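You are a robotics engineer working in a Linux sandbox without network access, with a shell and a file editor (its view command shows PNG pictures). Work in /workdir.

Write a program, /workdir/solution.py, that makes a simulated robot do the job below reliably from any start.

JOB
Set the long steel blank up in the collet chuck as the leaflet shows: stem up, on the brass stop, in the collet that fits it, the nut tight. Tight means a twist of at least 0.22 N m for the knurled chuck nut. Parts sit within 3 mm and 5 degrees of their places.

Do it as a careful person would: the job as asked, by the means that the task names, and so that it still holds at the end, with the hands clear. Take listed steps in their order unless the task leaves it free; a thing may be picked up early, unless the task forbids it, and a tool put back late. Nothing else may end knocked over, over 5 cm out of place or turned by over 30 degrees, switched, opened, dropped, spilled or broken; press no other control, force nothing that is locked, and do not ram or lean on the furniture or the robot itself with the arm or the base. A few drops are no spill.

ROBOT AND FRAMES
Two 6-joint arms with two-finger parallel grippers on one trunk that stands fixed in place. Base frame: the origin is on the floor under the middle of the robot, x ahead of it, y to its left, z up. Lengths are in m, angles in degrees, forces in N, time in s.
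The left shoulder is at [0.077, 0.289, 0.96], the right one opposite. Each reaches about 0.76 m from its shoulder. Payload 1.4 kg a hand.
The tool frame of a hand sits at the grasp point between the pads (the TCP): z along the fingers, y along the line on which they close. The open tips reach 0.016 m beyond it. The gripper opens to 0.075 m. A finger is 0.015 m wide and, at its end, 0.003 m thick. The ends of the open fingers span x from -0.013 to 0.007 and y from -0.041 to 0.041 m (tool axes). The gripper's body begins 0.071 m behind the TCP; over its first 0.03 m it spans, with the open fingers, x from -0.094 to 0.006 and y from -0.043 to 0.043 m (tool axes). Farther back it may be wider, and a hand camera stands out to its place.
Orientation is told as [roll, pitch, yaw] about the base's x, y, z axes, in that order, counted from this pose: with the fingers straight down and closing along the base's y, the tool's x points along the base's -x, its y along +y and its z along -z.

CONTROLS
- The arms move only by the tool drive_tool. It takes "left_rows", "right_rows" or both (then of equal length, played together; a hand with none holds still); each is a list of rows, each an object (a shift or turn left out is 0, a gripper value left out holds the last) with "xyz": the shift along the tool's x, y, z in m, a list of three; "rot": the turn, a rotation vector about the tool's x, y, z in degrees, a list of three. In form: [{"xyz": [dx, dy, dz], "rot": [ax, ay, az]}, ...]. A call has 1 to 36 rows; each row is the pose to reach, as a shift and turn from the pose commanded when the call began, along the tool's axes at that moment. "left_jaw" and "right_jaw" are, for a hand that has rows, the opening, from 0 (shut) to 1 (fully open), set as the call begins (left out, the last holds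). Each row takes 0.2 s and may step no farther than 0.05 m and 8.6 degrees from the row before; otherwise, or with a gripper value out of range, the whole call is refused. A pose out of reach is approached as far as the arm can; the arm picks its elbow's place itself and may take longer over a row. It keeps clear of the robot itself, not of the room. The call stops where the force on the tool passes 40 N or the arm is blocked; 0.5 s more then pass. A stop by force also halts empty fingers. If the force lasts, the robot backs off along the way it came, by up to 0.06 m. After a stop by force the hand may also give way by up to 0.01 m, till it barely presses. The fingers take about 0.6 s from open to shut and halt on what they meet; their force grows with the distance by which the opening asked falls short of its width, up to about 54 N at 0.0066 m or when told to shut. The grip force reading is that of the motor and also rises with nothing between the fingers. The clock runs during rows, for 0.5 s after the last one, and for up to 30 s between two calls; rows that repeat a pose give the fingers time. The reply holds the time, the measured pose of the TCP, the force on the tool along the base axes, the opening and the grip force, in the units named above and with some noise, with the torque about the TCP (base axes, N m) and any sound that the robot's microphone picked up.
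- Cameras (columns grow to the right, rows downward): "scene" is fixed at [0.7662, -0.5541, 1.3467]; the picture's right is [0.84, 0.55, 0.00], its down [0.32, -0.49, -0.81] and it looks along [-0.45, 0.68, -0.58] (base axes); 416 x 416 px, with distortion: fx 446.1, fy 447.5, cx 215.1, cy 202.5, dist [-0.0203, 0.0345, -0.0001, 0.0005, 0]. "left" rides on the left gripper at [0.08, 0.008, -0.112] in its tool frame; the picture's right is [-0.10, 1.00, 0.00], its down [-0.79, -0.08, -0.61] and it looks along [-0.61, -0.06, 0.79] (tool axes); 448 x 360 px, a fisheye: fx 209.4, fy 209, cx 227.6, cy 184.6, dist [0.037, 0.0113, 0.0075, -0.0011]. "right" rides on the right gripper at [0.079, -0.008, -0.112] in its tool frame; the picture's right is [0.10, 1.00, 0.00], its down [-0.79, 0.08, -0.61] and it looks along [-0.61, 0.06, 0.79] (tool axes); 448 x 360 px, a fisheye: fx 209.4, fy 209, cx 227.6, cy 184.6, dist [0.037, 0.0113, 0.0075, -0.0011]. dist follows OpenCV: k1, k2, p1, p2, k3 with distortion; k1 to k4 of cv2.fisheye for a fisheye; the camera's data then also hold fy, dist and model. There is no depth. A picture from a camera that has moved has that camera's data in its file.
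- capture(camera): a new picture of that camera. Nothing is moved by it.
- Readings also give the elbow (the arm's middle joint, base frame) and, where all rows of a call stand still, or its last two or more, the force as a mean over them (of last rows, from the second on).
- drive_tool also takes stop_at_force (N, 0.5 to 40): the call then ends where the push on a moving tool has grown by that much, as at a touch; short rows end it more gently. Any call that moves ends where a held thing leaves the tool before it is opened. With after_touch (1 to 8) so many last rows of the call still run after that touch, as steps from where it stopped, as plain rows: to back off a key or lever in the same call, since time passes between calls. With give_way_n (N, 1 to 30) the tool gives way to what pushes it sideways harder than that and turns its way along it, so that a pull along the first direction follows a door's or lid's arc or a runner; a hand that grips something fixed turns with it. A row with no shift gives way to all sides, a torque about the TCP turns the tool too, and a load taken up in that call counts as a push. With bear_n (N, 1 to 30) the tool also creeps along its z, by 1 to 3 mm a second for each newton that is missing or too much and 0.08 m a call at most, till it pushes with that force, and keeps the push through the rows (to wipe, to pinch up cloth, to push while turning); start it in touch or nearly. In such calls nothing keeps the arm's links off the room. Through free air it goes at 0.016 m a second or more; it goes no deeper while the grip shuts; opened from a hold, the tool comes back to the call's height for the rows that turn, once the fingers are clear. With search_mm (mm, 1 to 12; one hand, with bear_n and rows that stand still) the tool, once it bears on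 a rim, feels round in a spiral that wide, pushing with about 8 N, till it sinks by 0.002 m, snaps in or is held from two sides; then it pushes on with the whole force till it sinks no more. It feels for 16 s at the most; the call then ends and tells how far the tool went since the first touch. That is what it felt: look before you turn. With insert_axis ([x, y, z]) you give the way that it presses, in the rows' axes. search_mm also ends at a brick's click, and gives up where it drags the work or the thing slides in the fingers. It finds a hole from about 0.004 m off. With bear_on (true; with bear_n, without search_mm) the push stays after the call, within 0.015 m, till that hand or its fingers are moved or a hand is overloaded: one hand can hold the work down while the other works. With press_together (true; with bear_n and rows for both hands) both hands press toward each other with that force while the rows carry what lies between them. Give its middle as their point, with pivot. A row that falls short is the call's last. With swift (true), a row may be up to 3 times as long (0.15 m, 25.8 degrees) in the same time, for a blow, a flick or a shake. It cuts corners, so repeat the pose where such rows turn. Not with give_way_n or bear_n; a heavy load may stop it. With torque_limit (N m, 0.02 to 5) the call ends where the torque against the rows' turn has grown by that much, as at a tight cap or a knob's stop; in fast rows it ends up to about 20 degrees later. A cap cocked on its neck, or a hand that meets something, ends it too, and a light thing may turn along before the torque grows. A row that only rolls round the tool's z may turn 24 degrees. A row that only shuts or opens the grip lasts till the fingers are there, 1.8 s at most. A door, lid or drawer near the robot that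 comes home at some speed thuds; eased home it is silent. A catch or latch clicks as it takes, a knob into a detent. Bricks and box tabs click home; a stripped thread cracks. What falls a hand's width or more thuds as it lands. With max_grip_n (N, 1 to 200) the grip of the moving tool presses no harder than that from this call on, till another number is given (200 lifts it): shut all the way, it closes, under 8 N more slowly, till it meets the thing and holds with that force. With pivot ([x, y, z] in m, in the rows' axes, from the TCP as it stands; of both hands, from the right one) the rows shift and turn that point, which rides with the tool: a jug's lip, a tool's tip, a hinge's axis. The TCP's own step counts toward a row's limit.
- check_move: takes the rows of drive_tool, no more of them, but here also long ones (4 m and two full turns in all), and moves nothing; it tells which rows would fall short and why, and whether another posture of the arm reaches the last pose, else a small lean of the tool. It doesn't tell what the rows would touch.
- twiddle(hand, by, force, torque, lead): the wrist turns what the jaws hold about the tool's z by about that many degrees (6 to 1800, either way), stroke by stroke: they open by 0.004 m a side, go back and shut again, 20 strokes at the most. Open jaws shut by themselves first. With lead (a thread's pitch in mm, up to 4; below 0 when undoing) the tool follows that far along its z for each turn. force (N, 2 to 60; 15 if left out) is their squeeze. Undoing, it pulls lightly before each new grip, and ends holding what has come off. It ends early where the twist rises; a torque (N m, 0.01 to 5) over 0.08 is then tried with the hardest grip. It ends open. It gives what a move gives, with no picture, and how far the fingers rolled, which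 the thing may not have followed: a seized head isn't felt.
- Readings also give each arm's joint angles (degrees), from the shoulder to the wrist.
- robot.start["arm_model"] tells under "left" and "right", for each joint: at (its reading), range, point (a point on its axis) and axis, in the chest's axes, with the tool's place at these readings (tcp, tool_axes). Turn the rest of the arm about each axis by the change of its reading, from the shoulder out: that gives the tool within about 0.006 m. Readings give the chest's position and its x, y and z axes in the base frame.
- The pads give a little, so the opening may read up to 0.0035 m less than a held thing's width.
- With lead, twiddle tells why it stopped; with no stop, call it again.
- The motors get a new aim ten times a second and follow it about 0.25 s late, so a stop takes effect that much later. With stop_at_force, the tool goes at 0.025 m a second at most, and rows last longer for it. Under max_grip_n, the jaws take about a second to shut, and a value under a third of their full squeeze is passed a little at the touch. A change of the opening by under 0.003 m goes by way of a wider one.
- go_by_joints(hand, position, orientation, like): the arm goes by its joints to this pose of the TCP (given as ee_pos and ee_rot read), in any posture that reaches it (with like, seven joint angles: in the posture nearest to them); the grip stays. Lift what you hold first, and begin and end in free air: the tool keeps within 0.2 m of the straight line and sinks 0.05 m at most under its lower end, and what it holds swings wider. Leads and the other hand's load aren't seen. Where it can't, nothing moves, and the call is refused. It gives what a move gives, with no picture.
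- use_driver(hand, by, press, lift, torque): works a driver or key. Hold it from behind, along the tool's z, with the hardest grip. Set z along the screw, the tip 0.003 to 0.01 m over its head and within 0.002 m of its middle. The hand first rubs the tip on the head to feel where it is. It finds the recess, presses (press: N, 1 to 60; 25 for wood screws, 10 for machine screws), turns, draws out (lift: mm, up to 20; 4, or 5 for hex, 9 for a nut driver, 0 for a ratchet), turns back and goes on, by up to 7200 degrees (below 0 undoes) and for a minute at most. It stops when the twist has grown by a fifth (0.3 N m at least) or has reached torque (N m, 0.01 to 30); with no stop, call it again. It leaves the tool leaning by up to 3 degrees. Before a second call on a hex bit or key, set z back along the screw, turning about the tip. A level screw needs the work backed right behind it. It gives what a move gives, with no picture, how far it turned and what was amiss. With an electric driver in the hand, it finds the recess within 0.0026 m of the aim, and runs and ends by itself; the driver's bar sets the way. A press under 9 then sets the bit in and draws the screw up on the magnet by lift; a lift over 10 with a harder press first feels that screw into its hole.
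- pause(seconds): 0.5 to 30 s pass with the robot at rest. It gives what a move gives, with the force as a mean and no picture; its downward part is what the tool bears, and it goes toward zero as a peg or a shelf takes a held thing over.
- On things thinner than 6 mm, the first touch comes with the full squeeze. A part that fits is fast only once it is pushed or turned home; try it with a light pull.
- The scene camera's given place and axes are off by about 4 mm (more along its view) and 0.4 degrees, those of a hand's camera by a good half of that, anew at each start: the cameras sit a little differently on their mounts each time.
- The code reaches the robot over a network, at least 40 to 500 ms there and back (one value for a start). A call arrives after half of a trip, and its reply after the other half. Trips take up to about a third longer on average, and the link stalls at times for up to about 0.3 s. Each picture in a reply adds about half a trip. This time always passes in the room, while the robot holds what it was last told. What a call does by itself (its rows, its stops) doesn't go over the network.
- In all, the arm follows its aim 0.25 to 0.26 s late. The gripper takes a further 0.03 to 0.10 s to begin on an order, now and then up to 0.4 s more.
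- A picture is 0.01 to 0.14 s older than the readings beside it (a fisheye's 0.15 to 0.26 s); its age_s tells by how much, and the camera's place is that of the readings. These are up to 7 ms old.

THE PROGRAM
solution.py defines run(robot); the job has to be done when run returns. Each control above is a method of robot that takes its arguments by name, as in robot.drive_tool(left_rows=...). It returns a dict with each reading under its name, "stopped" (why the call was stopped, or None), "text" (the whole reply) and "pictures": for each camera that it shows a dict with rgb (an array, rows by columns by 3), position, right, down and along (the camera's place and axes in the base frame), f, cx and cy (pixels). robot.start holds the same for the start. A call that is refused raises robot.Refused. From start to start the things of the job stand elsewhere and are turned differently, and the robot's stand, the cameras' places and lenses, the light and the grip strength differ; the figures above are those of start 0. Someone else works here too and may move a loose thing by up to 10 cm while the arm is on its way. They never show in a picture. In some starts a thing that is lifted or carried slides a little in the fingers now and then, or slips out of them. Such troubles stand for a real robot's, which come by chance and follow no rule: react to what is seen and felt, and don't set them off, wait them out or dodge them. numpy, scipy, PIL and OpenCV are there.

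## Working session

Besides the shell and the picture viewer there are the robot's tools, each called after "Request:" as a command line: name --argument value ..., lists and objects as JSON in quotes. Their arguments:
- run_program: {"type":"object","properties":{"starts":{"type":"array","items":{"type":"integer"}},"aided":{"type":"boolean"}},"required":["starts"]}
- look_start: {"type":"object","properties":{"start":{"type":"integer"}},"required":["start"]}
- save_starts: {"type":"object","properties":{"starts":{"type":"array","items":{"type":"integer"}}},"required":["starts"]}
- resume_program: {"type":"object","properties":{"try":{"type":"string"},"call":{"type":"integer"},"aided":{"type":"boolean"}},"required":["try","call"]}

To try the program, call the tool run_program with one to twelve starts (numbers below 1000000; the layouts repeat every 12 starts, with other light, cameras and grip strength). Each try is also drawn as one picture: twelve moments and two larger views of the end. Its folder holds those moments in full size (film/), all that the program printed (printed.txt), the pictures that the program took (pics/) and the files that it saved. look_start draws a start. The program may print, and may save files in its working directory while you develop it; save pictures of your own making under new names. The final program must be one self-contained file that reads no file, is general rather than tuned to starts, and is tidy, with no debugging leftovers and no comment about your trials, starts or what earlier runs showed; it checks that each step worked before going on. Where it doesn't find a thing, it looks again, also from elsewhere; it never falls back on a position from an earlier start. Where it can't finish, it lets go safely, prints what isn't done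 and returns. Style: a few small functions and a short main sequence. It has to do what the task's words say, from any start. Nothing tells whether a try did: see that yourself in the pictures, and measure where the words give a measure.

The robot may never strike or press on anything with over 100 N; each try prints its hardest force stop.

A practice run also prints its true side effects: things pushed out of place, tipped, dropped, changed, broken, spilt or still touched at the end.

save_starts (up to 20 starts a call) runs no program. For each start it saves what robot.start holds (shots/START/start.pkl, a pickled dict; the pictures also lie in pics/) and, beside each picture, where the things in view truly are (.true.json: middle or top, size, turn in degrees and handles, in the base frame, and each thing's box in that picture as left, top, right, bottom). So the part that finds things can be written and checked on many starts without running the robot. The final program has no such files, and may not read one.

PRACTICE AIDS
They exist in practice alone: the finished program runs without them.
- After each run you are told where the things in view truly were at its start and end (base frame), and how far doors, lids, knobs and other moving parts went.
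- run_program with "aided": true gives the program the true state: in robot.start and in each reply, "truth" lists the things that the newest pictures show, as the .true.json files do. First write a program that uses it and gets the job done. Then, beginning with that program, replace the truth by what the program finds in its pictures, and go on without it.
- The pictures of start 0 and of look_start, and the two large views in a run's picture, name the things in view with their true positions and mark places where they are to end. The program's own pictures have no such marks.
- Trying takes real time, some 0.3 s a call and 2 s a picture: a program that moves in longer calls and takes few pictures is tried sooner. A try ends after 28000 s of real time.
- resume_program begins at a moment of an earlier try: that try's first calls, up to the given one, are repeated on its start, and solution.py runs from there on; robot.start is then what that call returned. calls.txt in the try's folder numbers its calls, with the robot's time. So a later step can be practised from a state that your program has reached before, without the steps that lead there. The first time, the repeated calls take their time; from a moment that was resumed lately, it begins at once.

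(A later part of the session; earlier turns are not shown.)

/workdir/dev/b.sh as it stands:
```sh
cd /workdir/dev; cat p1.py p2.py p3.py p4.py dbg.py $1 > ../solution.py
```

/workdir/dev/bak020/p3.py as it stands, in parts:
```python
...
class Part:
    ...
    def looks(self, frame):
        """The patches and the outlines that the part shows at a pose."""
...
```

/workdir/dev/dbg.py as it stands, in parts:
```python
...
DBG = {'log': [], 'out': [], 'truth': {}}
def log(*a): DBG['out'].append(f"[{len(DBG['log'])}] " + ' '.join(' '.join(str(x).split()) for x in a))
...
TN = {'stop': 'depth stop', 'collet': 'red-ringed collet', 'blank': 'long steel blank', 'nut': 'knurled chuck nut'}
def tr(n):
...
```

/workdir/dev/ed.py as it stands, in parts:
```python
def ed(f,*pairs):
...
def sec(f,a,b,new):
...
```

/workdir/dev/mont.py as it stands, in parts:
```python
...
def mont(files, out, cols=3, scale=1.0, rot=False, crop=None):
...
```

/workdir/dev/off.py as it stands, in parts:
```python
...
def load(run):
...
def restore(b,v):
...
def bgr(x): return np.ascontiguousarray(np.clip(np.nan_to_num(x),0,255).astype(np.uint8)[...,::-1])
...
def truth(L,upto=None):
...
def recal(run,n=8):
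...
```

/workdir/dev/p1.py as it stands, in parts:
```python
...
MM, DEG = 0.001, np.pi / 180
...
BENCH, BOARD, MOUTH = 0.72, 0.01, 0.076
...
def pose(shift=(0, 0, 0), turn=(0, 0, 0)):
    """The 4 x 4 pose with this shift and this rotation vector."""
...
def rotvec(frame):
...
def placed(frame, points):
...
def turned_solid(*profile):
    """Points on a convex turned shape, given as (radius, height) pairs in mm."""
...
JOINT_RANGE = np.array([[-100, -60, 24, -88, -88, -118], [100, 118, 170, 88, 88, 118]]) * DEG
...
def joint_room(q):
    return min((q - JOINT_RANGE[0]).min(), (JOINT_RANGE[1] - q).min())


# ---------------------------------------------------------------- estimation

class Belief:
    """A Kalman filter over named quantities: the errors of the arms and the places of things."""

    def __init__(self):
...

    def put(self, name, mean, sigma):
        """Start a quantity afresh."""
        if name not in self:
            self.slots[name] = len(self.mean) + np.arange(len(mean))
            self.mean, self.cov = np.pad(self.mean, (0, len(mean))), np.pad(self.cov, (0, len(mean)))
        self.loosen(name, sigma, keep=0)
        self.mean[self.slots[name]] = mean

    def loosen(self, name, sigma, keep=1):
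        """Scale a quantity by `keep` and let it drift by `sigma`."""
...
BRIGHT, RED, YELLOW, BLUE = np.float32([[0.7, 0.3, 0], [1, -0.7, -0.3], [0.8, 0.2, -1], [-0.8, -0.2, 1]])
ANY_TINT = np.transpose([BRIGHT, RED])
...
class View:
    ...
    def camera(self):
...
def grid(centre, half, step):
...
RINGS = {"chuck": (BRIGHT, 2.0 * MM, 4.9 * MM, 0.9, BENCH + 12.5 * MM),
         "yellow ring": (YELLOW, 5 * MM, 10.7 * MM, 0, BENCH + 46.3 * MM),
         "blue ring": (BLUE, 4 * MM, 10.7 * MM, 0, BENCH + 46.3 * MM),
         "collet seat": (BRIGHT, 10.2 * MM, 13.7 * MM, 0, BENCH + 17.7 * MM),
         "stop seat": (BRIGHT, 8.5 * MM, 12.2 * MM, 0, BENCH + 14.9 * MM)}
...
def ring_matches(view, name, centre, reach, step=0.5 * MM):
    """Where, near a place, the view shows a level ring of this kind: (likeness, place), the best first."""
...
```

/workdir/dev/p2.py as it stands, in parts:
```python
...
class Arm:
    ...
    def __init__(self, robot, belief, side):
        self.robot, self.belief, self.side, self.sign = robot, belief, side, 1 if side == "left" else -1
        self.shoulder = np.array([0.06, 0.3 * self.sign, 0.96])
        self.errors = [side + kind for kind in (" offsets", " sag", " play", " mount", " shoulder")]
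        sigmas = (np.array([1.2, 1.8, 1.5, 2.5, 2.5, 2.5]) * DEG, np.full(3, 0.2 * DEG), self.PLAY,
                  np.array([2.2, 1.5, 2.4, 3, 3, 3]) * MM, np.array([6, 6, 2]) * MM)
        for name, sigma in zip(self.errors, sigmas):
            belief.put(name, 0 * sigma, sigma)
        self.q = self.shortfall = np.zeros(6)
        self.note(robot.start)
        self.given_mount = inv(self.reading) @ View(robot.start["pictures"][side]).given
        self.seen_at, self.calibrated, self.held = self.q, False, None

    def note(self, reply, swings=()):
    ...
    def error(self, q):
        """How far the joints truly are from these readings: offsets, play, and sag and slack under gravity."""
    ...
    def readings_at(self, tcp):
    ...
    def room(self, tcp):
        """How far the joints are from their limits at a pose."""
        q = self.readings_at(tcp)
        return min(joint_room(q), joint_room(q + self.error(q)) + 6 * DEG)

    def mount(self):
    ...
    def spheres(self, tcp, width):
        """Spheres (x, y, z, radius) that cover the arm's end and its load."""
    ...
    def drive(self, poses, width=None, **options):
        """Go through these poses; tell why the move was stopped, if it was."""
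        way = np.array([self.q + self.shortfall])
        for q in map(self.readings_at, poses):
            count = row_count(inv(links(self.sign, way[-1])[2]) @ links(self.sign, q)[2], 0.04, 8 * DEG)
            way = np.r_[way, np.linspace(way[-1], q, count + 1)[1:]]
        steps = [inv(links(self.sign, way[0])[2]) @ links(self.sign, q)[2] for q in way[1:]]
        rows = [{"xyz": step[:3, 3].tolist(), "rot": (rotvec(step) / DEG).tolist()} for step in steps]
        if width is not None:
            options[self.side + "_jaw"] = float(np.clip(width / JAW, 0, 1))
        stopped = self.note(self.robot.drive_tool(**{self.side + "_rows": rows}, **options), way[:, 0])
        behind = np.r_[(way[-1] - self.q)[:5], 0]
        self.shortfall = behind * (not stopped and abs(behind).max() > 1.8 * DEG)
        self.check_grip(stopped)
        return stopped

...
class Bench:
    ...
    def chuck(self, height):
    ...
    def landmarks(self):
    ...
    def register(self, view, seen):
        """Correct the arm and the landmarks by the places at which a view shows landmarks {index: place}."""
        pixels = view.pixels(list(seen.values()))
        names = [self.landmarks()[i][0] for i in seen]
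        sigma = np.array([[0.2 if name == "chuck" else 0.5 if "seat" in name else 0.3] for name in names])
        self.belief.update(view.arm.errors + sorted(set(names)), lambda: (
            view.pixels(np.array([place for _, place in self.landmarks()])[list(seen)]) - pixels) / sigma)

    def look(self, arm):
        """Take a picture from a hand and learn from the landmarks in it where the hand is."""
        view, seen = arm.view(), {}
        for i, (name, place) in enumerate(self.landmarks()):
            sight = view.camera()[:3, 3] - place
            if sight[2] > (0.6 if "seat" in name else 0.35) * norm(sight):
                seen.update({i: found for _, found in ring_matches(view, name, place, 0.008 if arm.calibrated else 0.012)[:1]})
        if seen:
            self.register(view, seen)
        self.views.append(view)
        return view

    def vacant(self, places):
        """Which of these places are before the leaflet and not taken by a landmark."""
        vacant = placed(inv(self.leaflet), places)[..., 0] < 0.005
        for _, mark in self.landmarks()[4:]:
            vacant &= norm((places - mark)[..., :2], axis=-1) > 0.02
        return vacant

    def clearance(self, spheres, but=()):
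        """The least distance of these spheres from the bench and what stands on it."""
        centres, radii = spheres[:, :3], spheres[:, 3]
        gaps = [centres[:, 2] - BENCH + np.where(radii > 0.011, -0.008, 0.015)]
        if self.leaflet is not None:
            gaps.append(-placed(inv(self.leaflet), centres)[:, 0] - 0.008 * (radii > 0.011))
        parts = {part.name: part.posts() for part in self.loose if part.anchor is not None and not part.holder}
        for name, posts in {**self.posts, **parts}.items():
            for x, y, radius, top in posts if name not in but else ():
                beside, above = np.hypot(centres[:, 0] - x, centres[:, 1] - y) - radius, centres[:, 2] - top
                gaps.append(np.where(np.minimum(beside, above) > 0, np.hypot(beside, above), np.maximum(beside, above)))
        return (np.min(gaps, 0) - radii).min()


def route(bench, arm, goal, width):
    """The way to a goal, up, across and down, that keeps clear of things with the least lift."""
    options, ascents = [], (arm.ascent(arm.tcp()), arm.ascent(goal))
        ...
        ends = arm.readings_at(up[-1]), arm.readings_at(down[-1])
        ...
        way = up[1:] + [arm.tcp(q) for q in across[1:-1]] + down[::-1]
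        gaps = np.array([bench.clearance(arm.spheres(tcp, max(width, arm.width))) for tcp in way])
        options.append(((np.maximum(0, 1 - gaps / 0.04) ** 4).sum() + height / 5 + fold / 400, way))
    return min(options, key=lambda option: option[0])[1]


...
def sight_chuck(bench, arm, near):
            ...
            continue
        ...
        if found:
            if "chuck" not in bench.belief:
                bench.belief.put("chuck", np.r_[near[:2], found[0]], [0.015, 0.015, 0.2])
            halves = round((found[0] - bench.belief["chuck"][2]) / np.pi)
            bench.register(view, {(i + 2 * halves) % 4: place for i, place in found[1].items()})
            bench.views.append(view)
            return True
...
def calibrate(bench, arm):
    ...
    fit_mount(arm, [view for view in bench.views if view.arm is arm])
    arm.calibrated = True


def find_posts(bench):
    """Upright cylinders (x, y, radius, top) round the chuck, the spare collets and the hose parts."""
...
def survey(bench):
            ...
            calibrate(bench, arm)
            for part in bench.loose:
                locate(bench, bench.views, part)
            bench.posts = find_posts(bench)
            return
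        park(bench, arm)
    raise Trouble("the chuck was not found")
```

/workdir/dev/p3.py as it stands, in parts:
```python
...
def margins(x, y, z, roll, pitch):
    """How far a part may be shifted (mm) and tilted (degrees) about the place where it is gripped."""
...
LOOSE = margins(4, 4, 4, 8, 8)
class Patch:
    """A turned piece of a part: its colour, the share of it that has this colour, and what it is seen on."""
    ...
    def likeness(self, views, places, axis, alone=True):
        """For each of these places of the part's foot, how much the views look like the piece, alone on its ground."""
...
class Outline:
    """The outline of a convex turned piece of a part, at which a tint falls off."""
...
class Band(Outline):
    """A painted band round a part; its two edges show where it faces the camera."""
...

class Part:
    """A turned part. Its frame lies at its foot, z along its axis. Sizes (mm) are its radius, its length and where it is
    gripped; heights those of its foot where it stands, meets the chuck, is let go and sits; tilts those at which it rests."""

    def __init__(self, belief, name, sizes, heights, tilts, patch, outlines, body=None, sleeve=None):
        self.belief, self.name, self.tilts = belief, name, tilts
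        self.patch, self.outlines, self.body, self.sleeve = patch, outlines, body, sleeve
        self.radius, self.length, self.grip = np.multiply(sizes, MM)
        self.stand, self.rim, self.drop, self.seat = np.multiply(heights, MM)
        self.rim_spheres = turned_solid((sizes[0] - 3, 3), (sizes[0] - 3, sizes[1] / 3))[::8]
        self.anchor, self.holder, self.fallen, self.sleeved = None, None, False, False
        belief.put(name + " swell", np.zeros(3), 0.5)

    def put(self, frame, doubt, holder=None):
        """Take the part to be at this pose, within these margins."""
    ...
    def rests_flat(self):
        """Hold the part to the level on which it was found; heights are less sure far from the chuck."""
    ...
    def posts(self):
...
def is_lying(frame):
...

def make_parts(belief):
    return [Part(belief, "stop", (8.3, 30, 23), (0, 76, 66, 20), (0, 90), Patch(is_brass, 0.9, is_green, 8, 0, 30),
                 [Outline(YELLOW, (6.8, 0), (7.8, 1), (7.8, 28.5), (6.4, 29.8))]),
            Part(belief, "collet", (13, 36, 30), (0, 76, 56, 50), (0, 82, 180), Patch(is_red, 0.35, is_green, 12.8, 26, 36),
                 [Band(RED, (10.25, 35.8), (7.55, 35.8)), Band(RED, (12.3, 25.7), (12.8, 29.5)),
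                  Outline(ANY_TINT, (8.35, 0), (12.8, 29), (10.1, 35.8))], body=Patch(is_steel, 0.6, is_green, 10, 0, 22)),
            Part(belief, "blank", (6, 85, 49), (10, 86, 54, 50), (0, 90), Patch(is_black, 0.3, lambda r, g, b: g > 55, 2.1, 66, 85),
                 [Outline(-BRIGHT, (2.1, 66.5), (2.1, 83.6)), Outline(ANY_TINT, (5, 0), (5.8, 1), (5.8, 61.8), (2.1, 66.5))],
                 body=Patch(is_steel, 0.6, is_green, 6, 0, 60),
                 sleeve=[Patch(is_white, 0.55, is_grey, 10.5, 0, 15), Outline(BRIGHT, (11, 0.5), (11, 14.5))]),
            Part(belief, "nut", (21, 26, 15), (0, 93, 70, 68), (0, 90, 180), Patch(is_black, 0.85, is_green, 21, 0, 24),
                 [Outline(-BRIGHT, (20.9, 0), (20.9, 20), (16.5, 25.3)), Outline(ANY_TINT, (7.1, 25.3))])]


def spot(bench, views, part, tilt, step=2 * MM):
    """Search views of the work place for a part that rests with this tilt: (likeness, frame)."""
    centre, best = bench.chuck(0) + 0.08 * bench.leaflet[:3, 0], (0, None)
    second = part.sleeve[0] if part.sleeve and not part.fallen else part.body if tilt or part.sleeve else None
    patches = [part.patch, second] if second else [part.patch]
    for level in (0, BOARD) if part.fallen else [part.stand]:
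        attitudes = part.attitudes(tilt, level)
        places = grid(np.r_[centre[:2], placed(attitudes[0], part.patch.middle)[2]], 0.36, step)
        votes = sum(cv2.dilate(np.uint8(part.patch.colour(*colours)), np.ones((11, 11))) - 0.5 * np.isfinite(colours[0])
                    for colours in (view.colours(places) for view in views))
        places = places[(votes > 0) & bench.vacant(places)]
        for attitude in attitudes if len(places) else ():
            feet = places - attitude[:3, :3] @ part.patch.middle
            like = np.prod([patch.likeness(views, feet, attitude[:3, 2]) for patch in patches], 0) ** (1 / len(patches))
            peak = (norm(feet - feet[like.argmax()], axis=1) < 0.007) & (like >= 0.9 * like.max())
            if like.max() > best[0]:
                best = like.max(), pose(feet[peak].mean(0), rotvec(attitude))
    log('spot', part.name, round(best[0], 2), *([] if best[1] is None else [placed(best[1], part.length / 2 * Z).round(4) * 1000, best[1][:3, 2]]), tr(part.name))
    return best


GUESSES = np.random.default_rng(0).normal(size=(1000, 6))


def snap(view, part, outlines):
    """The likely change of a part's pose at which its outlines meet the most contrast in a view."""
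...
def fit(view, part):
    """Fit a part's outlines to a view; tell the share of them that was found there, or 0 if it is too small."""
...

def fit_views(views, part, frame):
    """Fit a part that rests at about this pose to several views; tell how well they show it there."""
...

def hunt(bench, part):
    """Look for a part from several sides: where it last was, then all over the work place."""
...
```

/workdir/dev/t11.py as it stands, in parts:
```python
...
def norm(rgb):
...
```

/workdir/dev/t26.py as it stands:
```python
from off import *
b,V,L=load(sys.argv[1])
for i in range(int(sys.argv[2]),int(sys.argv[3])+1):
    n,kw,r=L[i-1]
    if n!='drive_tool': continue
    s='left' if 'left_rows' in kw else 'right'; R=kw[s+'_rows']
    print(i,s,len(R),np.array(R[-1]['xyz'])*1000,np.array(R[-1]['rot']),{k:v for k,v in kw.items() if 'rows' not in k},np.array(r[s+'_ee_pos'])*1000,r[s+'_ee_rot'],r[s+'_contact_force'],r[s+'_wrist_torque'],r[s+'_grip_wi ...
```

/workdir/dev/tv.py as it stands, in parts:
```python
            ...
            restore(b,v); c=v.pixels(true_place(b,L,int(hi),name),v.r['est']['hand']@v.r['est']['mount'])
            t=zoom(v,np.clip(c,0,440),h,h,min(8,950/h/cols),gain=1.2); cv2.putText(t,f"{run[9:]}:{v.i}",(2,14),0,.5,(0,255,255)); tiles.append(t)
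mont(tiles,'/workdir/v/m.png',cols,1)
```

```bash
cd /workdir/dev && cat > fv.py <<'E'
# fv.py cols RUN:first:last ... : whole views
from off import *
tiles=[]
for a in sys.argv[2:]:
    run,lo,hi=a.split(':'); b,V,L=load(run)
    for v in V:
        if int(lo)<=v.i<=int(hi):
            t=np.ascontiguousarray(bgr(v.rgb)[::-1,::-1]); t=cv2.resize(t,(448,360)); cv2.putText(t,f"{run[9:]}:{v.i}",(2,14),0,.5,(0,255,255)); tiles.append(t)
mont(tiles,'/workdir/v/m.png',int(sys.argv[1]),1)
E
python3 fv.py 4 022_start16:129:147 022_start12:93:97 022_start23:155:159; python3 t26.py 022_start16 129 147 | cut -c1-200
```

```text
129 left 17 [  37.13  232.21 -110.37] [-2.99 12.08  2.07] {} [383.9 356.1 962.2] [6.2, -7.0, 18.4] [0.3, -1.1, 0.6] [-0.01, -0.01, 0.04] 0.0751 None
130 left 17 [173.31 107.13 -48.16] [6.14 9.78 0.78] {} [ 180.1  394.8 1002.4] [0.4, 2.7, 18.4] [1.8, -0.6, 0.7] [0.02, -0.02, -0.02] 0.0751 None
131 right 17 [-190.31  200.36   36.3 ] [ -2.49 -14.77 -31.09] {'right_jaw': 1.0} [ 438.8 -278.7  967.9] [-1.7, -15.4, 11.4] [0.7, -0.1, 0.6] [0.04, 0.05, 0.07] 0.0751 None
132 right 17 [-76.44 346.6  116.97] [-13.58 -14.73 -28.79] {} [476.   80.5 866.4] [-0.2, -29.9, 42.7] [0.0, 0.8, 0.2] [-0.03, -0.02, 0.0] 0.0751 None
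133 right 1 [-2.34 21.04 10.88] [-1.14 -0.98 -1.6 ] {} [467.9  99.6 857.2] [0.1, -30.8, 44.6] [5.2, 5.3, -0.5] [-0.06, 0.02, 0.0] 0.0751 None
136 right 10 [ -6.88 -28.21   1.98] [-12.39  -0.18 -21.67] {'right_jaw': 1.0} [491.9  84.5 858.2] [-0.8, -30.9, 69.7] [-4.3, -2.3, -0.9] [0.03, 0.0, -0.04] 0.0751 None
139 right 13 [-20.88  50.71  11.71] [24.83  0.22 43.45] {'right_jaw': 1.0} [452.7 124.  857. ] [0.9, -30.5, 19.3] [5.0, 6.2, 0.1] [0.0, 0.03, 0.01] 0.0751 None
142 right 8 [ 10.74 -38.24 -20.  ] [-10.05   9.57 -22.71] {'right_jaw': 1.0} [448.1  82.4 869. ] [-0.6, -21.1, 44.5] [-2.8, -2.7, -0.9] [0.01, -0.03, -0.04] 0.0751 None
145 right 17 [ 192.42 -242.31 -188.17] [ 9.62 10.58 29.85] {} [ 441.4 -263.7  976.5] [-1.6, -10.7, 13.3] [4.8, 0.2, 1.3] [0.02, 0.02, 0.0] 0.0751 None
146 right 17 [252.48 -82.12 -71.87] [ 1.83 10.12 31.3 ] {} [ 202.9 -401.4 1004.2] [-0.2, -0.7, -18.1] [2.5, -0.9, 1.5] [-0.01, -0.01, -0.04] 0.0751 None
147 right 1 [11.58 -3.37  3.09] [-0.12  0.46  2.03] {} [ 191.4 -400.4 1001.1] [-0.1, -0.2, -19.9] [2.3, -0.8, 1.1] [-0.04, -0.04, -0.02] 0.0751 None
```

View /workdir/v/m.png

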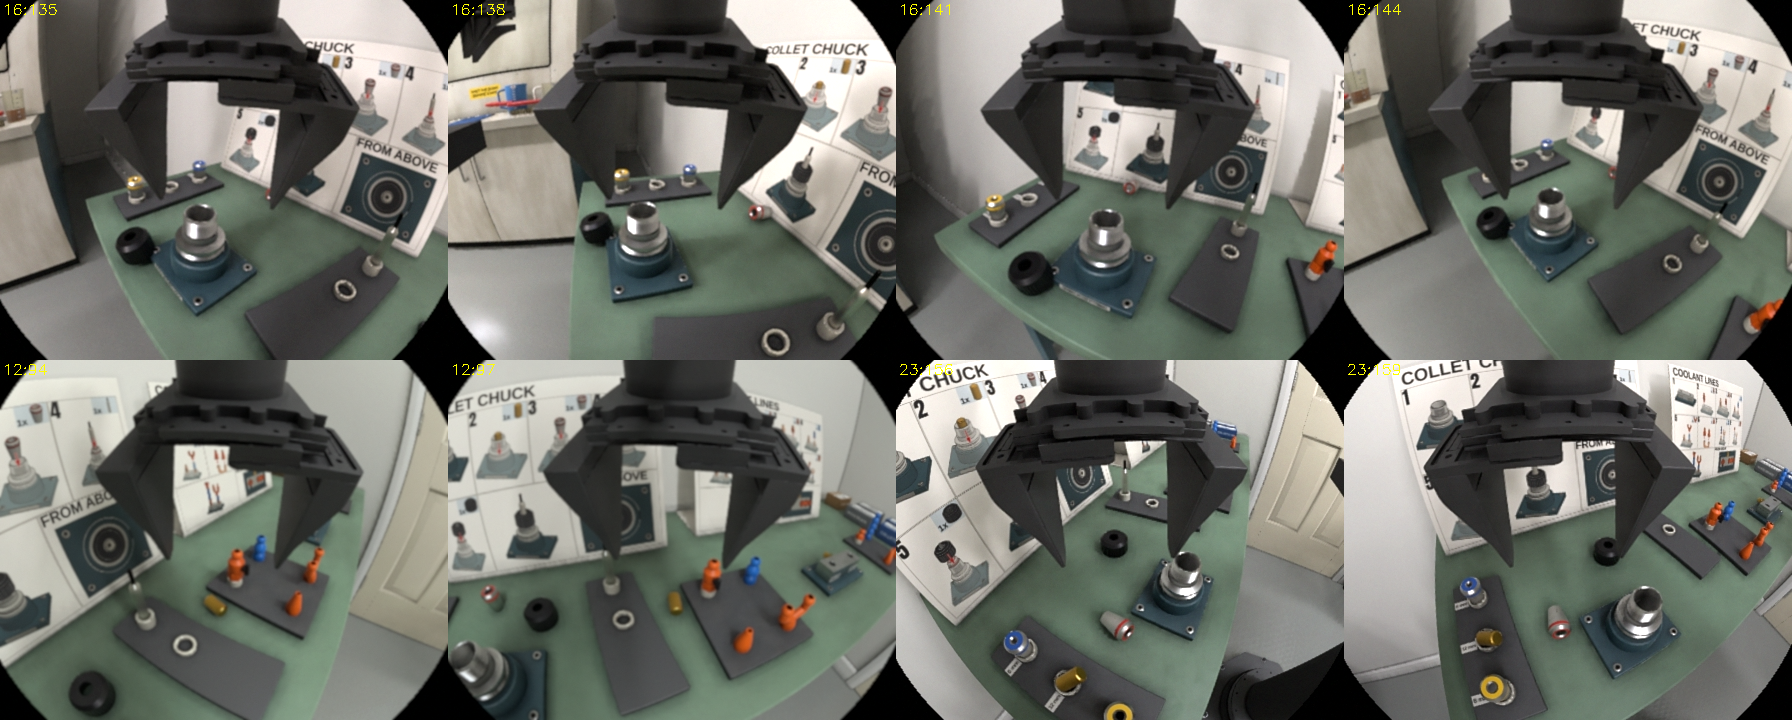

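```bash
cd /workdir/dev && grep -l 'does not see' /workdir/runs/02*/out.txt | while read f; do echo $f $(grep 'does not see' $f); done; cat > t37.py <<'E'
from t36 import *
for a in sys.argv[1:]:
    run,call=a.split(':'); call=int(call); b,V,L=load(run); restore(b,[v for v in V if v.i<call and 'est' in v.r][-1])
    for v in V:
        if call-14<v.i<call and 'est' not in v.r:
            s=''
            for name in RINGS:
                M=[p for n,p in b.landmarks() if n==name]
                if M:
                    for like,p in ring_matches(v,name,np.mean(M,0),0.1 if name=='chuck' else 0.05,0.6*MM)[:4 if name=='chuck' else 1]:
                        i=norm(M-p,axis=1).argmin(); s+=f' {name[:3]}{i} {like:.2f} {((p-M[i])[:2]*1000).round()}'
            print(run,v.i,s)
E
OMP_NUM_THREADS=1 python3 t37.py 022_start16:147 $(grep 'does not see' /workdir/runs/020*/out.txt | sed -E 's/.*runs\/([^/]*)\/out.txt:\[([0-9]+)\].*/\1:\2/')
```

```text
/workdir/runs/022_start16/out.txt [147] LOST the right hand does not see the chuck
022_start16 135  chu0 0.85 [-9. 14.] chu3 0.75 [-13.  13.] sto0 0.83 [-10.  12.]
022_start16 138  chu0 0.82 [-9. 13.] chu3 0.67 [-12.  11.] sto0 0.87 [-9. 11.]
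022_start16 141  chu3 0.88 [-16.  16.] chu0 0.84 [-13.  16.] yel0 0.61 [-6. 36.] sto0 0.79 [-16.  16.]
022_start16 144  chu0 0.78 [-11.  16.] chu3 0.72 [-14.  15.] sto0 0.83 [-12.  15.]
```

```bash
cd /workdir/dev && mkdir -p bak022 && cp p?.py dbg.py inj.py bak022/ && cat ed.py && cat > e1.py <<'E'
from ed import *
ed('p2.py', '''        """How far the joints are from their limits at a pose."""
        q = self.readings_at(tcp)
        return min(joint_room(q), joint_room(q + self.error(q)) + 6 * DEG)
''', '''        """How far the joints are from their limits at a pose; a millimetre from the robot's body counts as a degree."""
        q = self.readings_at(tcp)
        return min(joint_room(q), joint_room(q + self.error(q)) + 6 * DEG, body_room(tcp) / MM * DEG)
''',
'''            way = np.r_[way, np.linspace(way[-1], q, count + 1)[1:]]
''', '''            way = np.r_[way, np.linspace(way[-1], q, count + 1)[1:]][:37]
''',
'''        self.seen_at, self.calibrated, self.held = self.q, False, None
''', '''        self.seen_at, self.sightings, self.calibrated, self.held = self.q, 0, False, None
''',
'''.sum() + height / 5 + fold / 400, way))
''', '''.sum() + height / 5 + fold / 400, way))
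''',
'''        gaps = np.array([bench.clearance(arm.spheres(tcp, max(width, arm.width))) for tcp in way])
''', '''        gaps = np.array([min(bench.clearance(arm.spheres(tcp, max(width, arm.width))), 4 * body_room(tcp)) for tcp in way])
''')
ed('p1.py', '''    return min((q - JOINT_RANGE[0]).min(), (JOINT_RANGE[1] - q).min())
''', '''    return min((q - JOINT_RANGE[0]).min(), (JOINT_RANGE[1] - q).min())


def body_room(tcp):
    """How far the hand and its camera are from the robot's shoulders and the plate under them."""
    x, y, z = placed(tcp, [[0.087, 0, -0.121], [-0.01, 0.05, -0.08], [-0.01, -0.05, -0.08], [-0.07, 0, -0.15]]).T
    return np.minimum(np.maximum(x - 0.185, z - 0.925), np.maximum(np.hypot(x - 0.06, abs(y) - 0.3) - 0.085, z - 1.08)).min()
''')
sec('p2.py', '    def look(self, arm):', '    def clearance(', '''    def look(self, arm):
        """Take a picture from a hand and learn from the landmarks in it where the hand is."""
        view, matches = arm.view(), []
        reach = 0.008 if arm.calibrated else 0.012 if arm.sightings else 0.04
        for i, (name, place) in enumerate(self.landmarks()):
            sight = view.camera()[:3, 3] - place
            if sight[2] > (0.6 if "seat" in name else 0.35) * norm(sight):
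                matches += [(i, found, found - place) for _, found in ring_matches(view, name, place, reach)[:1]]
        alike = [{i: found for i, found, shift in matches if norm(shift - common) < 0.012} for _, _, common in matches]
        seen = max(alike, key=len, default={})
        if len(seen) > (0 if arm.sightings else 2):
            self.register(view, seen)
        self.views.append(view)
        return view

    def vacant(self, places):
        """Which of these places are before the leaflet and not taken by something that stands there."""
        vacant = placed(inv(self.leaflet), places)[..., 0] < 0.008
        for x, y, radius, top in sum(self.posts.values(), []):
            vacant &= (norm(places[..., :2] - [x, y], axis=-1) > radius + 0.004) | (top < BENCH + 0.02)
        return vacant

''')
ed('p2.py', '''        sigma = np.array([[0.2 if name == "chuck"''', '''        view.arm.sightings += len(seen)
        sigma = np.array([[0.2 if name == "chuck"''',
'''            if "chuck" not in bench.belief:
                bench.belief.put("chuck", np.r_[near[:2], found[0]], [0.015, 0.015, 0.2])
            halves = round((found[0] - bench.belief["chuck"][2]) / np.pi)
            bench.register(view, {(i + 2 * halves) % 4: place for i, place in found[1].items()})
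''', '''            bench.belief.put("chuck", np.r_[near[:2], found[0]], [0.015, 0.015, 0.2])
            bench.register(view, found[1])
''',
'''    arm.calibrated = True
''', '''    arm.calibrated = arm.sightings > 10
''',
'''            for part in bench.loose:
                locate(bench, bench.views, part)
            bench.posts = find_posts(bench)
''', '''            bench.posts = find_posts(bench)
            for part in bench.loose:
                locate(bench, bench.views, part, 0.3)
''')
# parts
sec('p3.py', 'class Part:', '    def put(self', '''class Part:
    """A turned part. Its frame lies at its foot, z along its axis. Sizes (mm) are its radius, its length and where it is
    gripped; heights those of its foot where it stands, meets the chuck, is let go and sits; looks the patches that it
    shows at each tilt at which it can rest."""

    def __init__(self, belief, name, sizes, heights, looks, outlines, sleeve=None):
        self.belief, self.name, self.looks, self.outlines, self.sleeve = belief, name, looks, outlines, sleeve
        self.radius, self.length, self.grip = np.multiply(sizes, MM)
        self.stand, self.rim, self.drop, self.seat = np.multiply(heights, MM)
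        self.rim_spheres = turned_solid((sizes[0] - 3, 3), (sizes[0] - 3, sizes[1] / 3))[::8]
        self.anchor, self.holder, self.fallen, self.sleeved = None, None, False, False
        belief.put(name + " swell", np.zeros(3), 0.5)

''')
sec('p3.py', 'def make_parts', 'GUESSES =', '''def make_parts(belief):
    brass, black = Patch(is_brass, 0.9, is_green, 8, 0, 30), Patch(is_black, 0.85, is_green, 21, 0, 24)
    head, band = Patch(is_red, 0.35, is_green, 12.8, 26, 36), Patch(is_red, 0.3, is_green, 18, 27.5, 27.5)
    cone, shank = Patch(is_steel, 0.6, is_green, 10, 0, 22), Patch(is_steel, 0.6, is_green, 6, 0, 60)
    stem = Patch(is_black, 0.3, lambda r, g, b: g > 55, 2.1, 66, 85)
    return [Part(belief, "stop", (8.3, 30, 23), (0, 76, 66, 20), {0: [brass], 90: [brass]},
                 [Outline(YELLOW, (6.8, 0), (7.8, 1), (7.8, 28.5), (6.4, 29.8))]),
            Part(belief, "collet", (13, 36, 30), (0, 76, 56, 50), {0: [head], 82: [head, cone], 180: [band]},
                 [Band(RED, (10.25, 35.8), (7.55, 35.8)), Band(RED, (12.3, 25.7), (12.8, 29.5)),
                  Outline(ANY_TINT, (8.35, 0), (12.8, 29), (10.1, 35.8))]),
            Part(belief, "blank", (6, 85, 49), (10, 86, 54, 50), {0: [stem, shank], 90: [stem, shank]},
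                 [Outline(-BRIGHT, (2.1, 66.5), (2.1, 83.6)), Outline(ANY_TINT, (5, 0), (5.8, 1), (5.8, 61.8), (2.1, 66.5))],
                 sleeve=[Patch(is_white, 0.55, is_grey, 10.5, 0, 15), Outline(BRIGHT, (11, 0.5), (11, 14.5))]),
            Part(belief, "nut", (21, 26, 15), (0, 93, 70, 68), {0: [black], 90: [black], 180: [black]},
                 [Outline(-BRIGHT, (20.9, 0), (20.9, 20), (16.5, 25.3)), Outline(ANY_TINT, (7.1, 25.3))])]


def spot(bench, views, part, tilt, level, step=2 * MM):
    """Where views of the work place look most like a part that rests with this tilt at this level: (likeness, frame)."""
    centre, attitudes = bench.chuck(0) + 0.08 * bench.leaflet[:3, 0], part.attitudes(tilt, level)
    patches = part.looks[tilt][:1] + part.sleeve[:1] if part.sleeve and (tilt, level) == (0, part.stand) else part.looks[tilt]
    places = grid(np.r_[centre[:2], placed(attitudes[0], patches[0].middle)[2]], 0.36, step)
    votes = sum(cv2.dilate(np.uint8(patches[0].colour(*colours)), np.ones((15, 15))) - 0.5 * np.isfinite(colours[0])
                for colours in (view.colours(places) for view in views))
    places = places[votes > 0][bench.vacant(places[votes > 0])]
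    if not len(places):
        return
    feet = [places - attitude[:3, :3] @ patches[0].middle for attitude in attitudes]
    like = np.prod([[patch.likeness(views, at, attitude[:3, 2]) for at, attitude in zip(feet, attitudes)]
                    for patch in patches], 0) ** (1 / len(patches))
    for _ in range(2):
        turn, best = np.unravel_index(like.argmax(), like.shape)
        distance = norm(places - places[best], axis=1)
        peak = (distance < 0.007) & (like[turn] >= 0.9 * like.max())
        yield like.max(), pose(feet[turn][peak].mean(0), rotvec(attitudes[turn]))
        like[:, distance < 0.03] = 0


''')
sec('p3.py', 'def fit_views', 'def hunt', '''def fit_views(views, part, frame, again=True):
    """Fit a part that rests at about this pose to several views; tell how well they show it there."""
    part.put(frame, LOOSE)
    part.sleeved = part.sleeve and frame[2, 2] > 0.9 and part.sleeve[0].likeness(views, frame[None, :3, 3], Z)[0] > 0.25
    shares = [fit(view, part) for view in sorted(views, key=lambda view: norm((view.camera() - frame)[:3, 3]))]
    flat = again and part.rests_flat()
    log('fit_views', part.name, np.array(shares), flat)
    if again and not flat and part.fallen:
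        return fit_views(views, part, part.frame(), again=False)
    part.belief.loosen(part.name, margins(3, 3, 2, 0.3, 0.3) if flat and not is_lying(frame) else margins(3, 3, 3, 4, 4))
    return np.mean(sorted(shares)[-3:]) * (1 if flat else 0.85)


def locate(bench, views, part, least):
    """Search the whole work place for a part: (score, frame) of the best find, which is kept if it scores enough."""
    before = part.anchor if part.anchor is None else part.frame()
    rests = product(part.looks, (0, BOARD)) if part.fallen else [(0, part.stand)]
    spotted = sorted((find for rest in rests for find in spot(bench, views, part, *rest)), key=lambda find: -find[0])
    for like, f in spotted[:6]: log('spot', part.name, round(like, 2), placed(f, part.length / 2 * Z).round(4) * 1000, f[:3, 2])
    fitted = [(like ** 0.5 * fit_views(views, part, frame), frame) for like, frame in spotted[:6] if like > max(0.2, spotted[0][0] / 2)]
    score, frame = max([(0, before)] + fitted, key=lambda find: find[0])
    if score > least:
        fit_views(views, part, frame)
    elif fitted:
        part.put(before, LOOSE)
    log('locate', part.name, round(score, 2), *([] if part.anchor is None else [placed(part.frame(), part.length / 2 * Z).round(4) * 1000, part.frame()[:3, 2]]), tr(part.name))
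    return score, frame


''')
E
python3 e1.py; sh b.sh
cat > t38.py <<'E'
# relocate offline wherever a run located its target: t38.py 'PREFIX*'
from off import *
import re,time
for run in [os.path.basename(p) for a in sys.argv[1:] for p in sorted(glob.glob('/workdir/runs/'+a))]:
    b,V,L=recal(run); b.posts=find_posts(b); T=open(f'/workdir/runs/{run}/out.txt').read()
    last={}
    for m in re.finditer(r'\[(\d+)\] locate (\w+) (\S+)',T): last.setdefault(int(m[1]),[]).append((m[2],m[3]))
    if not last:
        for m in re.finditer(r'\[(\d+)\] spot (\w+) (\S+)',T): last.setdefault(int(m[1]),[]).append((m[2],m[3]))
    for k,(call,names) in enumerate(last.items()):
      for name,old in (list(dict(names).items()) if k==0 else names[-1:]):
        W=[v for v in V[1:] if v.i<=call][-4 if k else 0:]
        if k: restore(b,W[-1])
        part=[p for p in b.loose if p.name==name][0]; part.anchor=None; part.fallen=k>0; S.DBG['out']=[]; t=time.time()
        score,frame=locate(b,W,part,0)
        TT=truth(L,call); c=TT['collet board']; ch=placed(pose(c['centre'],c['yaw']*DEG*Z),[0.160,-0.054,0]); tp=TT[TN[name]]; true=np.array(tp['centre'])-np.r_[ch[:2],BENCH]+b.chuck(0)
        e=(placed(part.frame(),part.length/2*Z)-true)*1000 if score else np.full(3,999); tilt=np.arccos(part.frame()[2,2])/DEG if score else 0
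        ok=norm(e)<15 and (abs(tilt-tp['tilt'])<15 or name=='stop' and abs(180-tilt-tp['tilt'])<15)
        print(run,call,name,'old',old,'new %.2f'%score,e.round(),'tilt',round(tilt),tp['tilt'],'%.0fs'%(time.time()-t),'' if ok else 'WRONG',flush=True)
        if not ok and os.environ.get('V'): print('\n'.join('    '+l[:110] for l in S.DBG['out'] if 'spot' in l or 'fit_views' in l), true.round(3))
E
export OMP_NUM_THREADS=1; (V=1 python3 t38.py '022_start1[234]' 020_start10 > /tmp/a.txt 2>&1 &  V=1 python3 t38.py '022_start1[68]' 022_start23 > /tmp/b.txt 2>&1; wait); cat /tmp/a.txt /tmp/b.txt
```

```text
def ed(f,*pairs):
    f='/workdir/dev/'+f; p=open(f).read()
    for a,b in zip(pairs[::2],pairs[1::2]):
        assert p.count(a)==1,(p.count(a),a[:70]); p=p.replace(a,b)
    open(f,'w').write(p)
def sec(f,a,b,new):
    f='/workdir/dev/'+f; p=open(f).read(); i=p.index(a); j=p.index(b,i+1) if b else len(p)
    open(f,'w').write(p[:i]+new+p[j:])
022_start12 34 stop old 0.9 new 0.90 [-3. -6.  3.] tilt 0 0 1s 
022_start12 34 collet old 0.87 new 0.87 [ 1. -3. -0.] tilt 0 0 2s 
022_start12 34 blank old 0.54 new 0.54 [ 1. -4. -0.] tilt 1 0 3s 
022_start12 34 nut old 0.95 new 0.95 [-0. -4.  1.] tilt 1 0 1s 
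022_start12 100 stop old 0.94 new 0.94 [-3. -4. -3.] tilt 89 90 2s 
022_start12 121 collet old 0.81 new 0.81 [ 1. -3.  1.] tilt 1 0 4s 
022_start12 155 collet old 0.09 new 0.20 [  22. -316.    6.] tilt 180 180 3s WRONG
    [1] spot collet 0.4 [ 553. -209.6 748. ] [ 0. 0. -1.]
    [1] spot collet 0.34 [ 669. -174.3 748. ] [0. 0. 1.]
    [1] spot collet 0.32 [ 593.9 -253.8 731.3] [ 0.86 -0.5 0.14]
    [1] spot collet 0.32 [ 581. -222.3 738. ] [ 0. 0. -1.]
    [1] spot collet 0.31 [ 606. -260.3 738. ] [ 0. 0. -1.]
    [1] spot collet 0.3 [ 543.9 -201.8 731.3] [ 0.86 -0.5 0.14]
    [1] fit_views collet [0. 0. 0. 0.] True
    [1] fit_views collet [0. 0. 0. 0.] True
    [1] fit_views collet [0. 0.45 0.47 0. ] True
    [1] fit_views collet [0. 0.51 0.56 0. ] True
    [1] fit_views collet [0. 0. 0. 0.57] True
    [1] fit_views collet [0. 0. 0. 0.] True
    [1] fit_views collet [0.48 0.45 0.53 0.5 ] True [0.55 0.11 0.74]
022_start12 190 blank old 0.21 new 0.28 [-297.  162.   -3.] tilt 90 90 19s WRONG
    [1] spot blank 0.63 [402.6 207.7 726. ] [ 0.5 -0.87 0. ]
    [1] spot blank 0.61 [386.9 166. 726. ] [-0.5 -0.87 0. ]
    [1] spot blank 0.58 [389. 12.3 736. ] [-0.97 -0.26 0. ]
    [1] spot blank 0.57 [403.1 181.7 736. ] [-0. -1. 0.]
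    [1] spot blank 0.55 [584.6 -22.3 772.5] [0. 0. 1.]
    [1] spot blank 0.48 [367.1 17.7 762.5] [0. 0. 1.]
    [1] fit_views blank [0. 0.45 0. 0. ] False
    [1] fit_views blank [0. 0.56 0. 0. ] False
    [1] fit_views blank [0. 0.47 0. 0.89] False
    [1] fit_views blank [0. 0.45 0. 0.81] False
    [1] fit_views blank [0. 0. 0. 0.] True
    [1] fit_views blank [0. 0.45 0. 0. ] False
    [1] fit_views blank [0. 0. 0. 0.85] False
    [1] fit_views blank [0.44 0. 0.47 0. ] True
    [1] fit_views blank [0. 0. 0. 0.43] True
    [1] fit_views blank [0. 0. 0. 0.87] True [0.69 0.   0.73]
022_start12 226 nut old 0.92 new 0.92 [ 2. -2. -0.] tilt 0 0 14s 
022_start13 33 stop old 0.93 new 0.93 [ 0. -3.  1.] tilt 0 0 0s 
022_start13 33 collet old 0.9 new 0.90 [ 0. -2.  0.] tilt 0 0 2s 
022_start13 33 blank old 0.6 new 0.63 [-2. -2.  2.] tilt 0 0 3s 
022_start13 33 nut old 0.96 new 0.95 [ 0. -2.  2.] tilt 0 0 1s 
022_start13 67 stop old 0.91 new 0.91 [ 1. -1. -0.] tilt 0 0 2s 
022_start13 126 collet old 0.8 new 0.80 [-0. -2.  2.] tilt 81 81 3s 
022_start13 159 collet old 0.84 new 0.84 [-0. -0.  1.] tilt 82 81 4s 
022_start13 252 blank old 0.37 new 0.23 [-2.  0. -0.] tilt 102 102 18s 
022_start13 286 blank old 0.82 new 0.81 [ 0. -0.  1.] tilt 94 90 28s 
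022_start13 357 nut old 0.82 new 0.82 [ 0. -4.  1.] tilt 0 0 16s 
022_start14 33 stop old 0.95 new 0.94 [-1. -1.  2.] tilt 0 0 1s 
022_start14 33 collet old 0.83 new 0.83 [-1. -1.  2.] tilt 1 0 2s 
022_start14 33 blank old 0.38 new 0.38 [-2. -2. -4.] tilt 11 0 2s 
022_start14 33 nut old 0.91 new 0.91 [-2. -2. -1.] tilt 0 0 1s 
022_start14 92 stop old 0.93 new 0.93 [-1.  0. -0.] tilt 0 0 1s 
022_start14 151 collet old 0.82 new 0.82 [-1. -0. -2.] tilt 82 81 5s 
022_start14 239 blank old 0.54 new 0.10 [-221.   95.  -58.] tilt 69 0 17s WRONG
    [1] spot blank 0.63 [385.8 83.9 726. ] [-0. -1. 0.]
    [1] spot blank 0.62 [393.8 59.5 726. ] [-0.71 0.71 0. ]
    [1] spot blank 0.59 [403.5 62.6 736. ] [-0.87 -0.5 0. ]
    [1] spot blank 0.57 [ 549. -191. 736.] [-0.26 0.97 0. ]
    [1] spot blank 0.46 [398.5 -33.1 762.5] [0. 0. 1.]
    [1] spot blank 0.42 [ 618.5 -257.1 772.5] [0. 0. 1.]
    [1] fit_views blank [0. 0. 0. 0.58] False
    [1] fit_views blank [0. 0.43 0. 0. ] False
    [1] fit_views blank [0. 0. 0. 0.] True
    [1] fit_views blank [0. 0. 0. 0.] True
    [1] fit_views blank [0. 0. 0. 0.] True
    [1] fit_views blank [0. 0. 0. 0.] True
    [1] fit_views blank [0. 0. 0. 0.] True
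    [1] fit_views blank [0. 0. 0. 0.5] False
    [1] fit_views blank [0. 0. 0. 0.62] False [ 0.61 -0.02  0.77]
022_start14 305 nut old 0.78 new 0.78 [ 1. -2. -0.] tilt 0 0 12s 
020_start10 32 stop old [0. new 0.94 [ 0. -2. -1.] tilt 0 0 0s 
020_start10 32 collet old [0. new 0.84 [-0. -1. -2.] tilt 1 0 1s 
020_start10 32 blank old [0.69 new 0.60 [ 1. -0.  0.] tilt 1 0 3s 
020_start10 32 nut old [0. new 0.83 [ 3. -0.  2.] tilt 0 0 1s 
020_start10 85 collet old [0. new 0.07 [ 164. -420.  -16.] tilt 82 180 3s WRONG
    [1] spot collet 0.38 [ 745.5 -210.4 738. ] [ 0. 0. -1.]
    [1] spot collet 0.34 [ 706.5 -199.4 738. ] [ 0. 0. -1.]
    [1] spot collet 0.29 [ 655.5 -152.4 748. ] [0. 0. 1.]
    [1] spot collet 0.27 [ 615.5 -259.3 731.3] [0. 0.99 0.14]
    [1] spot collet 0.27 [ 558.1 -183.3 741.3] [ 0.5 -0.86 0.14]
    [1] spot collet 0.26 [ 600.6 -233.5 731.3] [-0.7 0.7 0.14]
    [1] fit_views collet [0. 0. 0. 0.] True
    [1] fit_views collet [0. 0. 0. 0.] True
    [1] fit_views collet [0. 0. 0. 0.] True
    [1] fit_views collet [0. 0. 0. 0.] True
    [1] fit_views collet [0. 0. 0. 0.] True
    [1] fit_views collet [0. 0. 0. 0.4] True
    [1] fit_views collet [0. 0. 0. 0.41] True [0.44 0.19 0.74]
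020_start10 96 collet old [0. new 0.51 [-1.  0. -4.] tilt 179 180 3s 
020_start10 109 collet old [0. new 0.21 [-2.  1. -3.] tilt 180 180 3s 
020_start10 121 nut old [0.95 new 0.27 [-4. -2.  3.] tilt 0 0 16s 
022_start16 33 stop old 0.94 new 0.94 [ 0. -1. -0.] tilt 0 0 1s 
022_start16 33 collet old 0.88 new 0.87 [ 1. -2. -1.] tilt 1 0 2s 
022_start16 33 blank old 0.57 new 0.57 [-2.  0.  0.] tilt 0 0 3s 
022_start16 33 nut old 0.71 new 0.71 [ 1. -1.  2.] tilt 15 16 2s 
022_start16 65 stop old 0.88 new 0.88 [-1. -1. -0.] tilt 90 90 2s 
022_start16 128 collet old 0.36 new 0.55 [-14.   2.   9.] tilt 156 81 5s WRONG
    [1] spot collet 0.91 [677. 160.5 738. ] [ 0. 0. -1.]
    [1] spot collet 0.91 [665.8 163.5 748. ] [ 0. 0. -1.]
    [1] spot collet 0.75 [652.3 169.6 738. ] [0. 0. 1.]
    [1] spot collet 0.59 [638.9 169.9 748. ] [0. 0. 1.]
    [1] spot collet 0.54 [666.4 160.5 731.3] [0.86 0.5 0.14]
    [1] spot collet 0.48 [652.5 164.6 741.3] [0.96 0.26 0.14]
    [1] fit_views collet [0.57 0.51 0.55 0.54] False
    [1] fit_views collet [0.68 0.56 0.61 0.75] False
    [1] fit_views collet [0.51 0.46 0.51 0.52] False
    [1] fit_views collet [0.68 0.54 0.6 0.73] False
    [1] fit_views collet [0.58 0. 0. 0.62] False
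    [1] fit_views collet [0.66 0.43 0. 0.7 ] False
    [1] fit_views collet [0.47 0. 0. 0.51] False
    [1] fit_views collet [0.62 0. 0.42 0.64] False
    [1] fit_views collet [0.44 0.44 0.45 0.57] True
    [1] fit_views collet [0.45 0.45 0.43 0.56] False
    [1] fit_views collet [0.52 0.45 0.49 0.55] False
    [1] fit_views collet [0.55 0.49 0.55 0.55] False
    [1] fit_views collet [0.69 0.54 0.6 0.74] False [0.69 0.17 0.73]
022_start16 160 blank old 0.12 new 0.45 [0. 0. 1.] tilt 0 0 14s 
022_start16 191 nut old 0.62 new 0.62 [0. 0. 2.] tilt 17 16 15s 
022_start18 30 stop old 0.95 new 0.96 [-1.  0. -1.] tilt 0 0 1s 
022_start18 30 collet old 0.89 new 0.88 [1. 1. 1.] tilt 1 0 2s 
022_start18 30 blank old 0.61 new 0.60 [ 0.  2. -1.] tilt 1 0 3s 
022_start18 30 nut old 0.82 new 0.82 [1. 0. 1.] tilt 0 0 2s 
022_start18 63 stop old 0.95 new 0.95 [-2. -0. -0.] tilt 0 0 1s 
022_start18 128 collet old 0.66 new 0.68 [-1.  4.  3.] tilt 83 81 4s 
022_start18 156 collet old 0.59 new 0.61 [0. 3. 2.] tilt 84 81 3s 
022_start18 190 collet old 0.73 new 0.73 [-0. -0.  0.] tilt 83 81 3s 
022_start18 260 blank old 0.36 new 0.36 [ 3.  8. -0.] tilt 96 90 28s 
022_start18 296 blank old 0.8 new 0.79 [-1. -1.  2.] tilt 90 90 36s 
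022_start18 370 nut old 0.59 new 0.60 [ 0. -0.  1.] tilt 0 0 20s 
022_start23 32 stop old 0.93 new 0.93 [ 0. -1. -1.] tilt 0 0 1s 
022_start23 32 collet old 0.85 new 0.83 [ 1.  1. -2.] tilt 1 0 1s 
022_start23 32 blank old 0.64 new 0.67 [ 3.  2. -3.] tilt 1 0 2s 
022_start23 32 nut old 0.95 new 0.95 [ 2.  1. -2.] tilt 0 0 1s 
022_start23 68 stop old 0.86 new 0.85 [-0. -1. -1.] tilt 90 91 1s 
022_start23 97 stop old 0 new 0.31 [  0.   1. -15.] tilt 90 58 1s WRONG
    [1] spot stop 0.35 [525.7 238.2 738.3] [0. 1. 0.]
    [1] spot stop 0.31 [ 601.7 -263.8 738.3] [-0.97 -0.26 0. ]
    [1] spot stop 0.23 [519.4 231.9 735. ] [0. 0. 1.]
    [1] spot stop 0.21 [533.2 230.7 728.3] [-0.26 0.97 0. ]
    [1] spot stop 0.2 [526.9 246.2 745. ] [0. 0. 1.]
    [1] spot stop 0.2 [ 619.7 -241.8 728.3] [-1. 0. 0.]
    [1] fit_views stop [0.84 0. 0. 0. ] True
    [1] fit_views stop [0 0 0 0] True
    [1] fit_views stop [0.68 0. 0. 0. ] True
    [1] fit_views stop [0.68 0.4 0. 0. ] False
    [1] fit_views stop [0.85 0.6 0.7 0.82] False
    [1] fit_views stop [0.5 0. 0. 0. ] True
    [1] fit_views stop [0.61 0. 0. 0. ] True [0.52 0.24 0.74]
022_start23 110 stop old 0 new 0.38 [-1.  1. -1.] tilt 60 58 2s 
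022_start23 121 stop old 0 new 0.11 [-53.  28.  -6.] tilt 90 58 1s WRONG
    [1] spot stop 0.63 [477.8 288.2 728.3] [-0.97 0.26 0. ]
    [1] spot stop 0.5 [469.8 266.2 738.3] [-0.5 -0.87 0. ]
    [1] spot stop 0.44 [471.8 269.7 735. ] [0. 0. 1.]
    [1] spot stop 0.36 [524.8 252.2 738.3] [-0.26 -0.97 0. ]
    [1] spot stop 0.36 [522.8 243.2 745. ] [0. 0. 1.]
    [1] spot stop 0.35 [529.8 253.9 735. ] [0. 0. 1.]
    [1] fit_views stop [0. 0. 0. 0.] True
    [1] fit_views stop [0. 0. 0.48 0. ] True
    [1] fit_views stop [0. 0. 0.4 0. ] True
    [1] fit_views stop [0. 0. 0.52 0. ] True
    [1] fit_views stop [0. 0. 0.44 0. ] True
    [1] fit_views stop [0. 0. 0.46 0. ] True
    [1] fit_views stop [0. 0. 0.48 0. ] True [0.52 0.24 0.74]
022_start23 132 stop old 0 new 0.49 [ 0. -0. -8.] tilt 90 58 2s WRONG
    [1] spot stop 0.39 [522.9 240.3 738.3] [-0.5 -0.87 0. ]
    [1] spot stop 0.36 [527.9 241.3 728.3] [-0.26 -0.97 0. ]
    [1] spot stop 0.27 [517.9 238. 745. ] [0. 0. 1.]
    [1] spot stop 0.26 [521.4 240.8 735. ] [0. 0. 1.]
    [1] spot stop 0.23 [462.6 269.6 738.3] [-0.26 0.97 0. ]
    [1] spot stop 0.23 [469.9 264.3 735. ] [0. 0. 1.]
    [1] fit_views stop [0.9 0.7 0.9 0. ] False
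    [1] fit_views stop [0.97 0.9 0.93 0. ] False
    [1] fit_views stop [0.8 0.67 0.63 0. ] True
    [1] fit_views stop [0.55 0.73 0.68 0. ] False
    [1] fit_views stop [0.71 0.79 0.82 0. ] False
    [1] fit_views stop [0. 0.78 0.81 0. ] False
    [1] fit_views stop [0.79 0.69 0.86 0. ] False
    [1] fit_views stop [0. 0. 0. 0.] True
    [1] fit_views stop [0.4 0.44 0. 0. ] True
    [1] fit_views stop [0.73 0.65 0.65 0. ] True [0.52 0.24 0.74]
022_start23 162 collet old 0.84 new 0.84 [-1.  0. -1.] tilt 82 81 5s 
022_start23 228 blank old 0.56 new 0.55 [ 1.  0. -2.] tilt 0 0 22s 
022_start23 276 blank old 0.38 new 0.34 [ 164. -162.   -9.] tilt 4 0 23s WRONG
    [1] spot blank 0.72 [435.3 231. 726. ] [-0. -1. 0.]
    [1] spot blank 0.67 [609.1 230.7 726. ] [-0. -1. 0.]
    [1] spot blank 0.65 [529. 220.6 736. ] [-0.5 -0.87 0. ]
    [1] spot blank 0.63 [440.6 220.3 736. ] [ 0.5 -0.87 0. ]
    [1] spot blank 0.51 [638.3 -71.1 772.5] [0. 0. 1.]
    [1] spot blank 0.48 [ 485.5 -144.7 762.5] [0. 0. 1.]
    [1] fit_views blank [0.4 0.44 0.44 0. ] False
    [1] fit_views blank [0. 0.52 0.55 0. ] False
    [1] fit_views blank [0. 0. 0.43 0.47] True
    [1] fit_views blank [0. 0. 0.41 0.41] True
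    [1] fit_views blank [0. 0. 0. 0.] True
    [1] fit_views blank [0. 0.49 0.46 0.47] True
    [1] fit_views blank [0. 0. 0. 0.] True
    [1] fit_views blank [0. 0.49 0.47 0.49] True [0.47 0.08 0.78]
022_start23 322 nut old 0.93 new 0.93 [0. 0. 0.] tilt 0 0 11s 
022_start23 356 nut old 0.91 new 0.91 [ 0.  0. -1.] tilt 0 0 8s 
022_start23 396 nut old 0.94 new 0.94 [-1. -0.  1.] tilt 0 0 10s 
```

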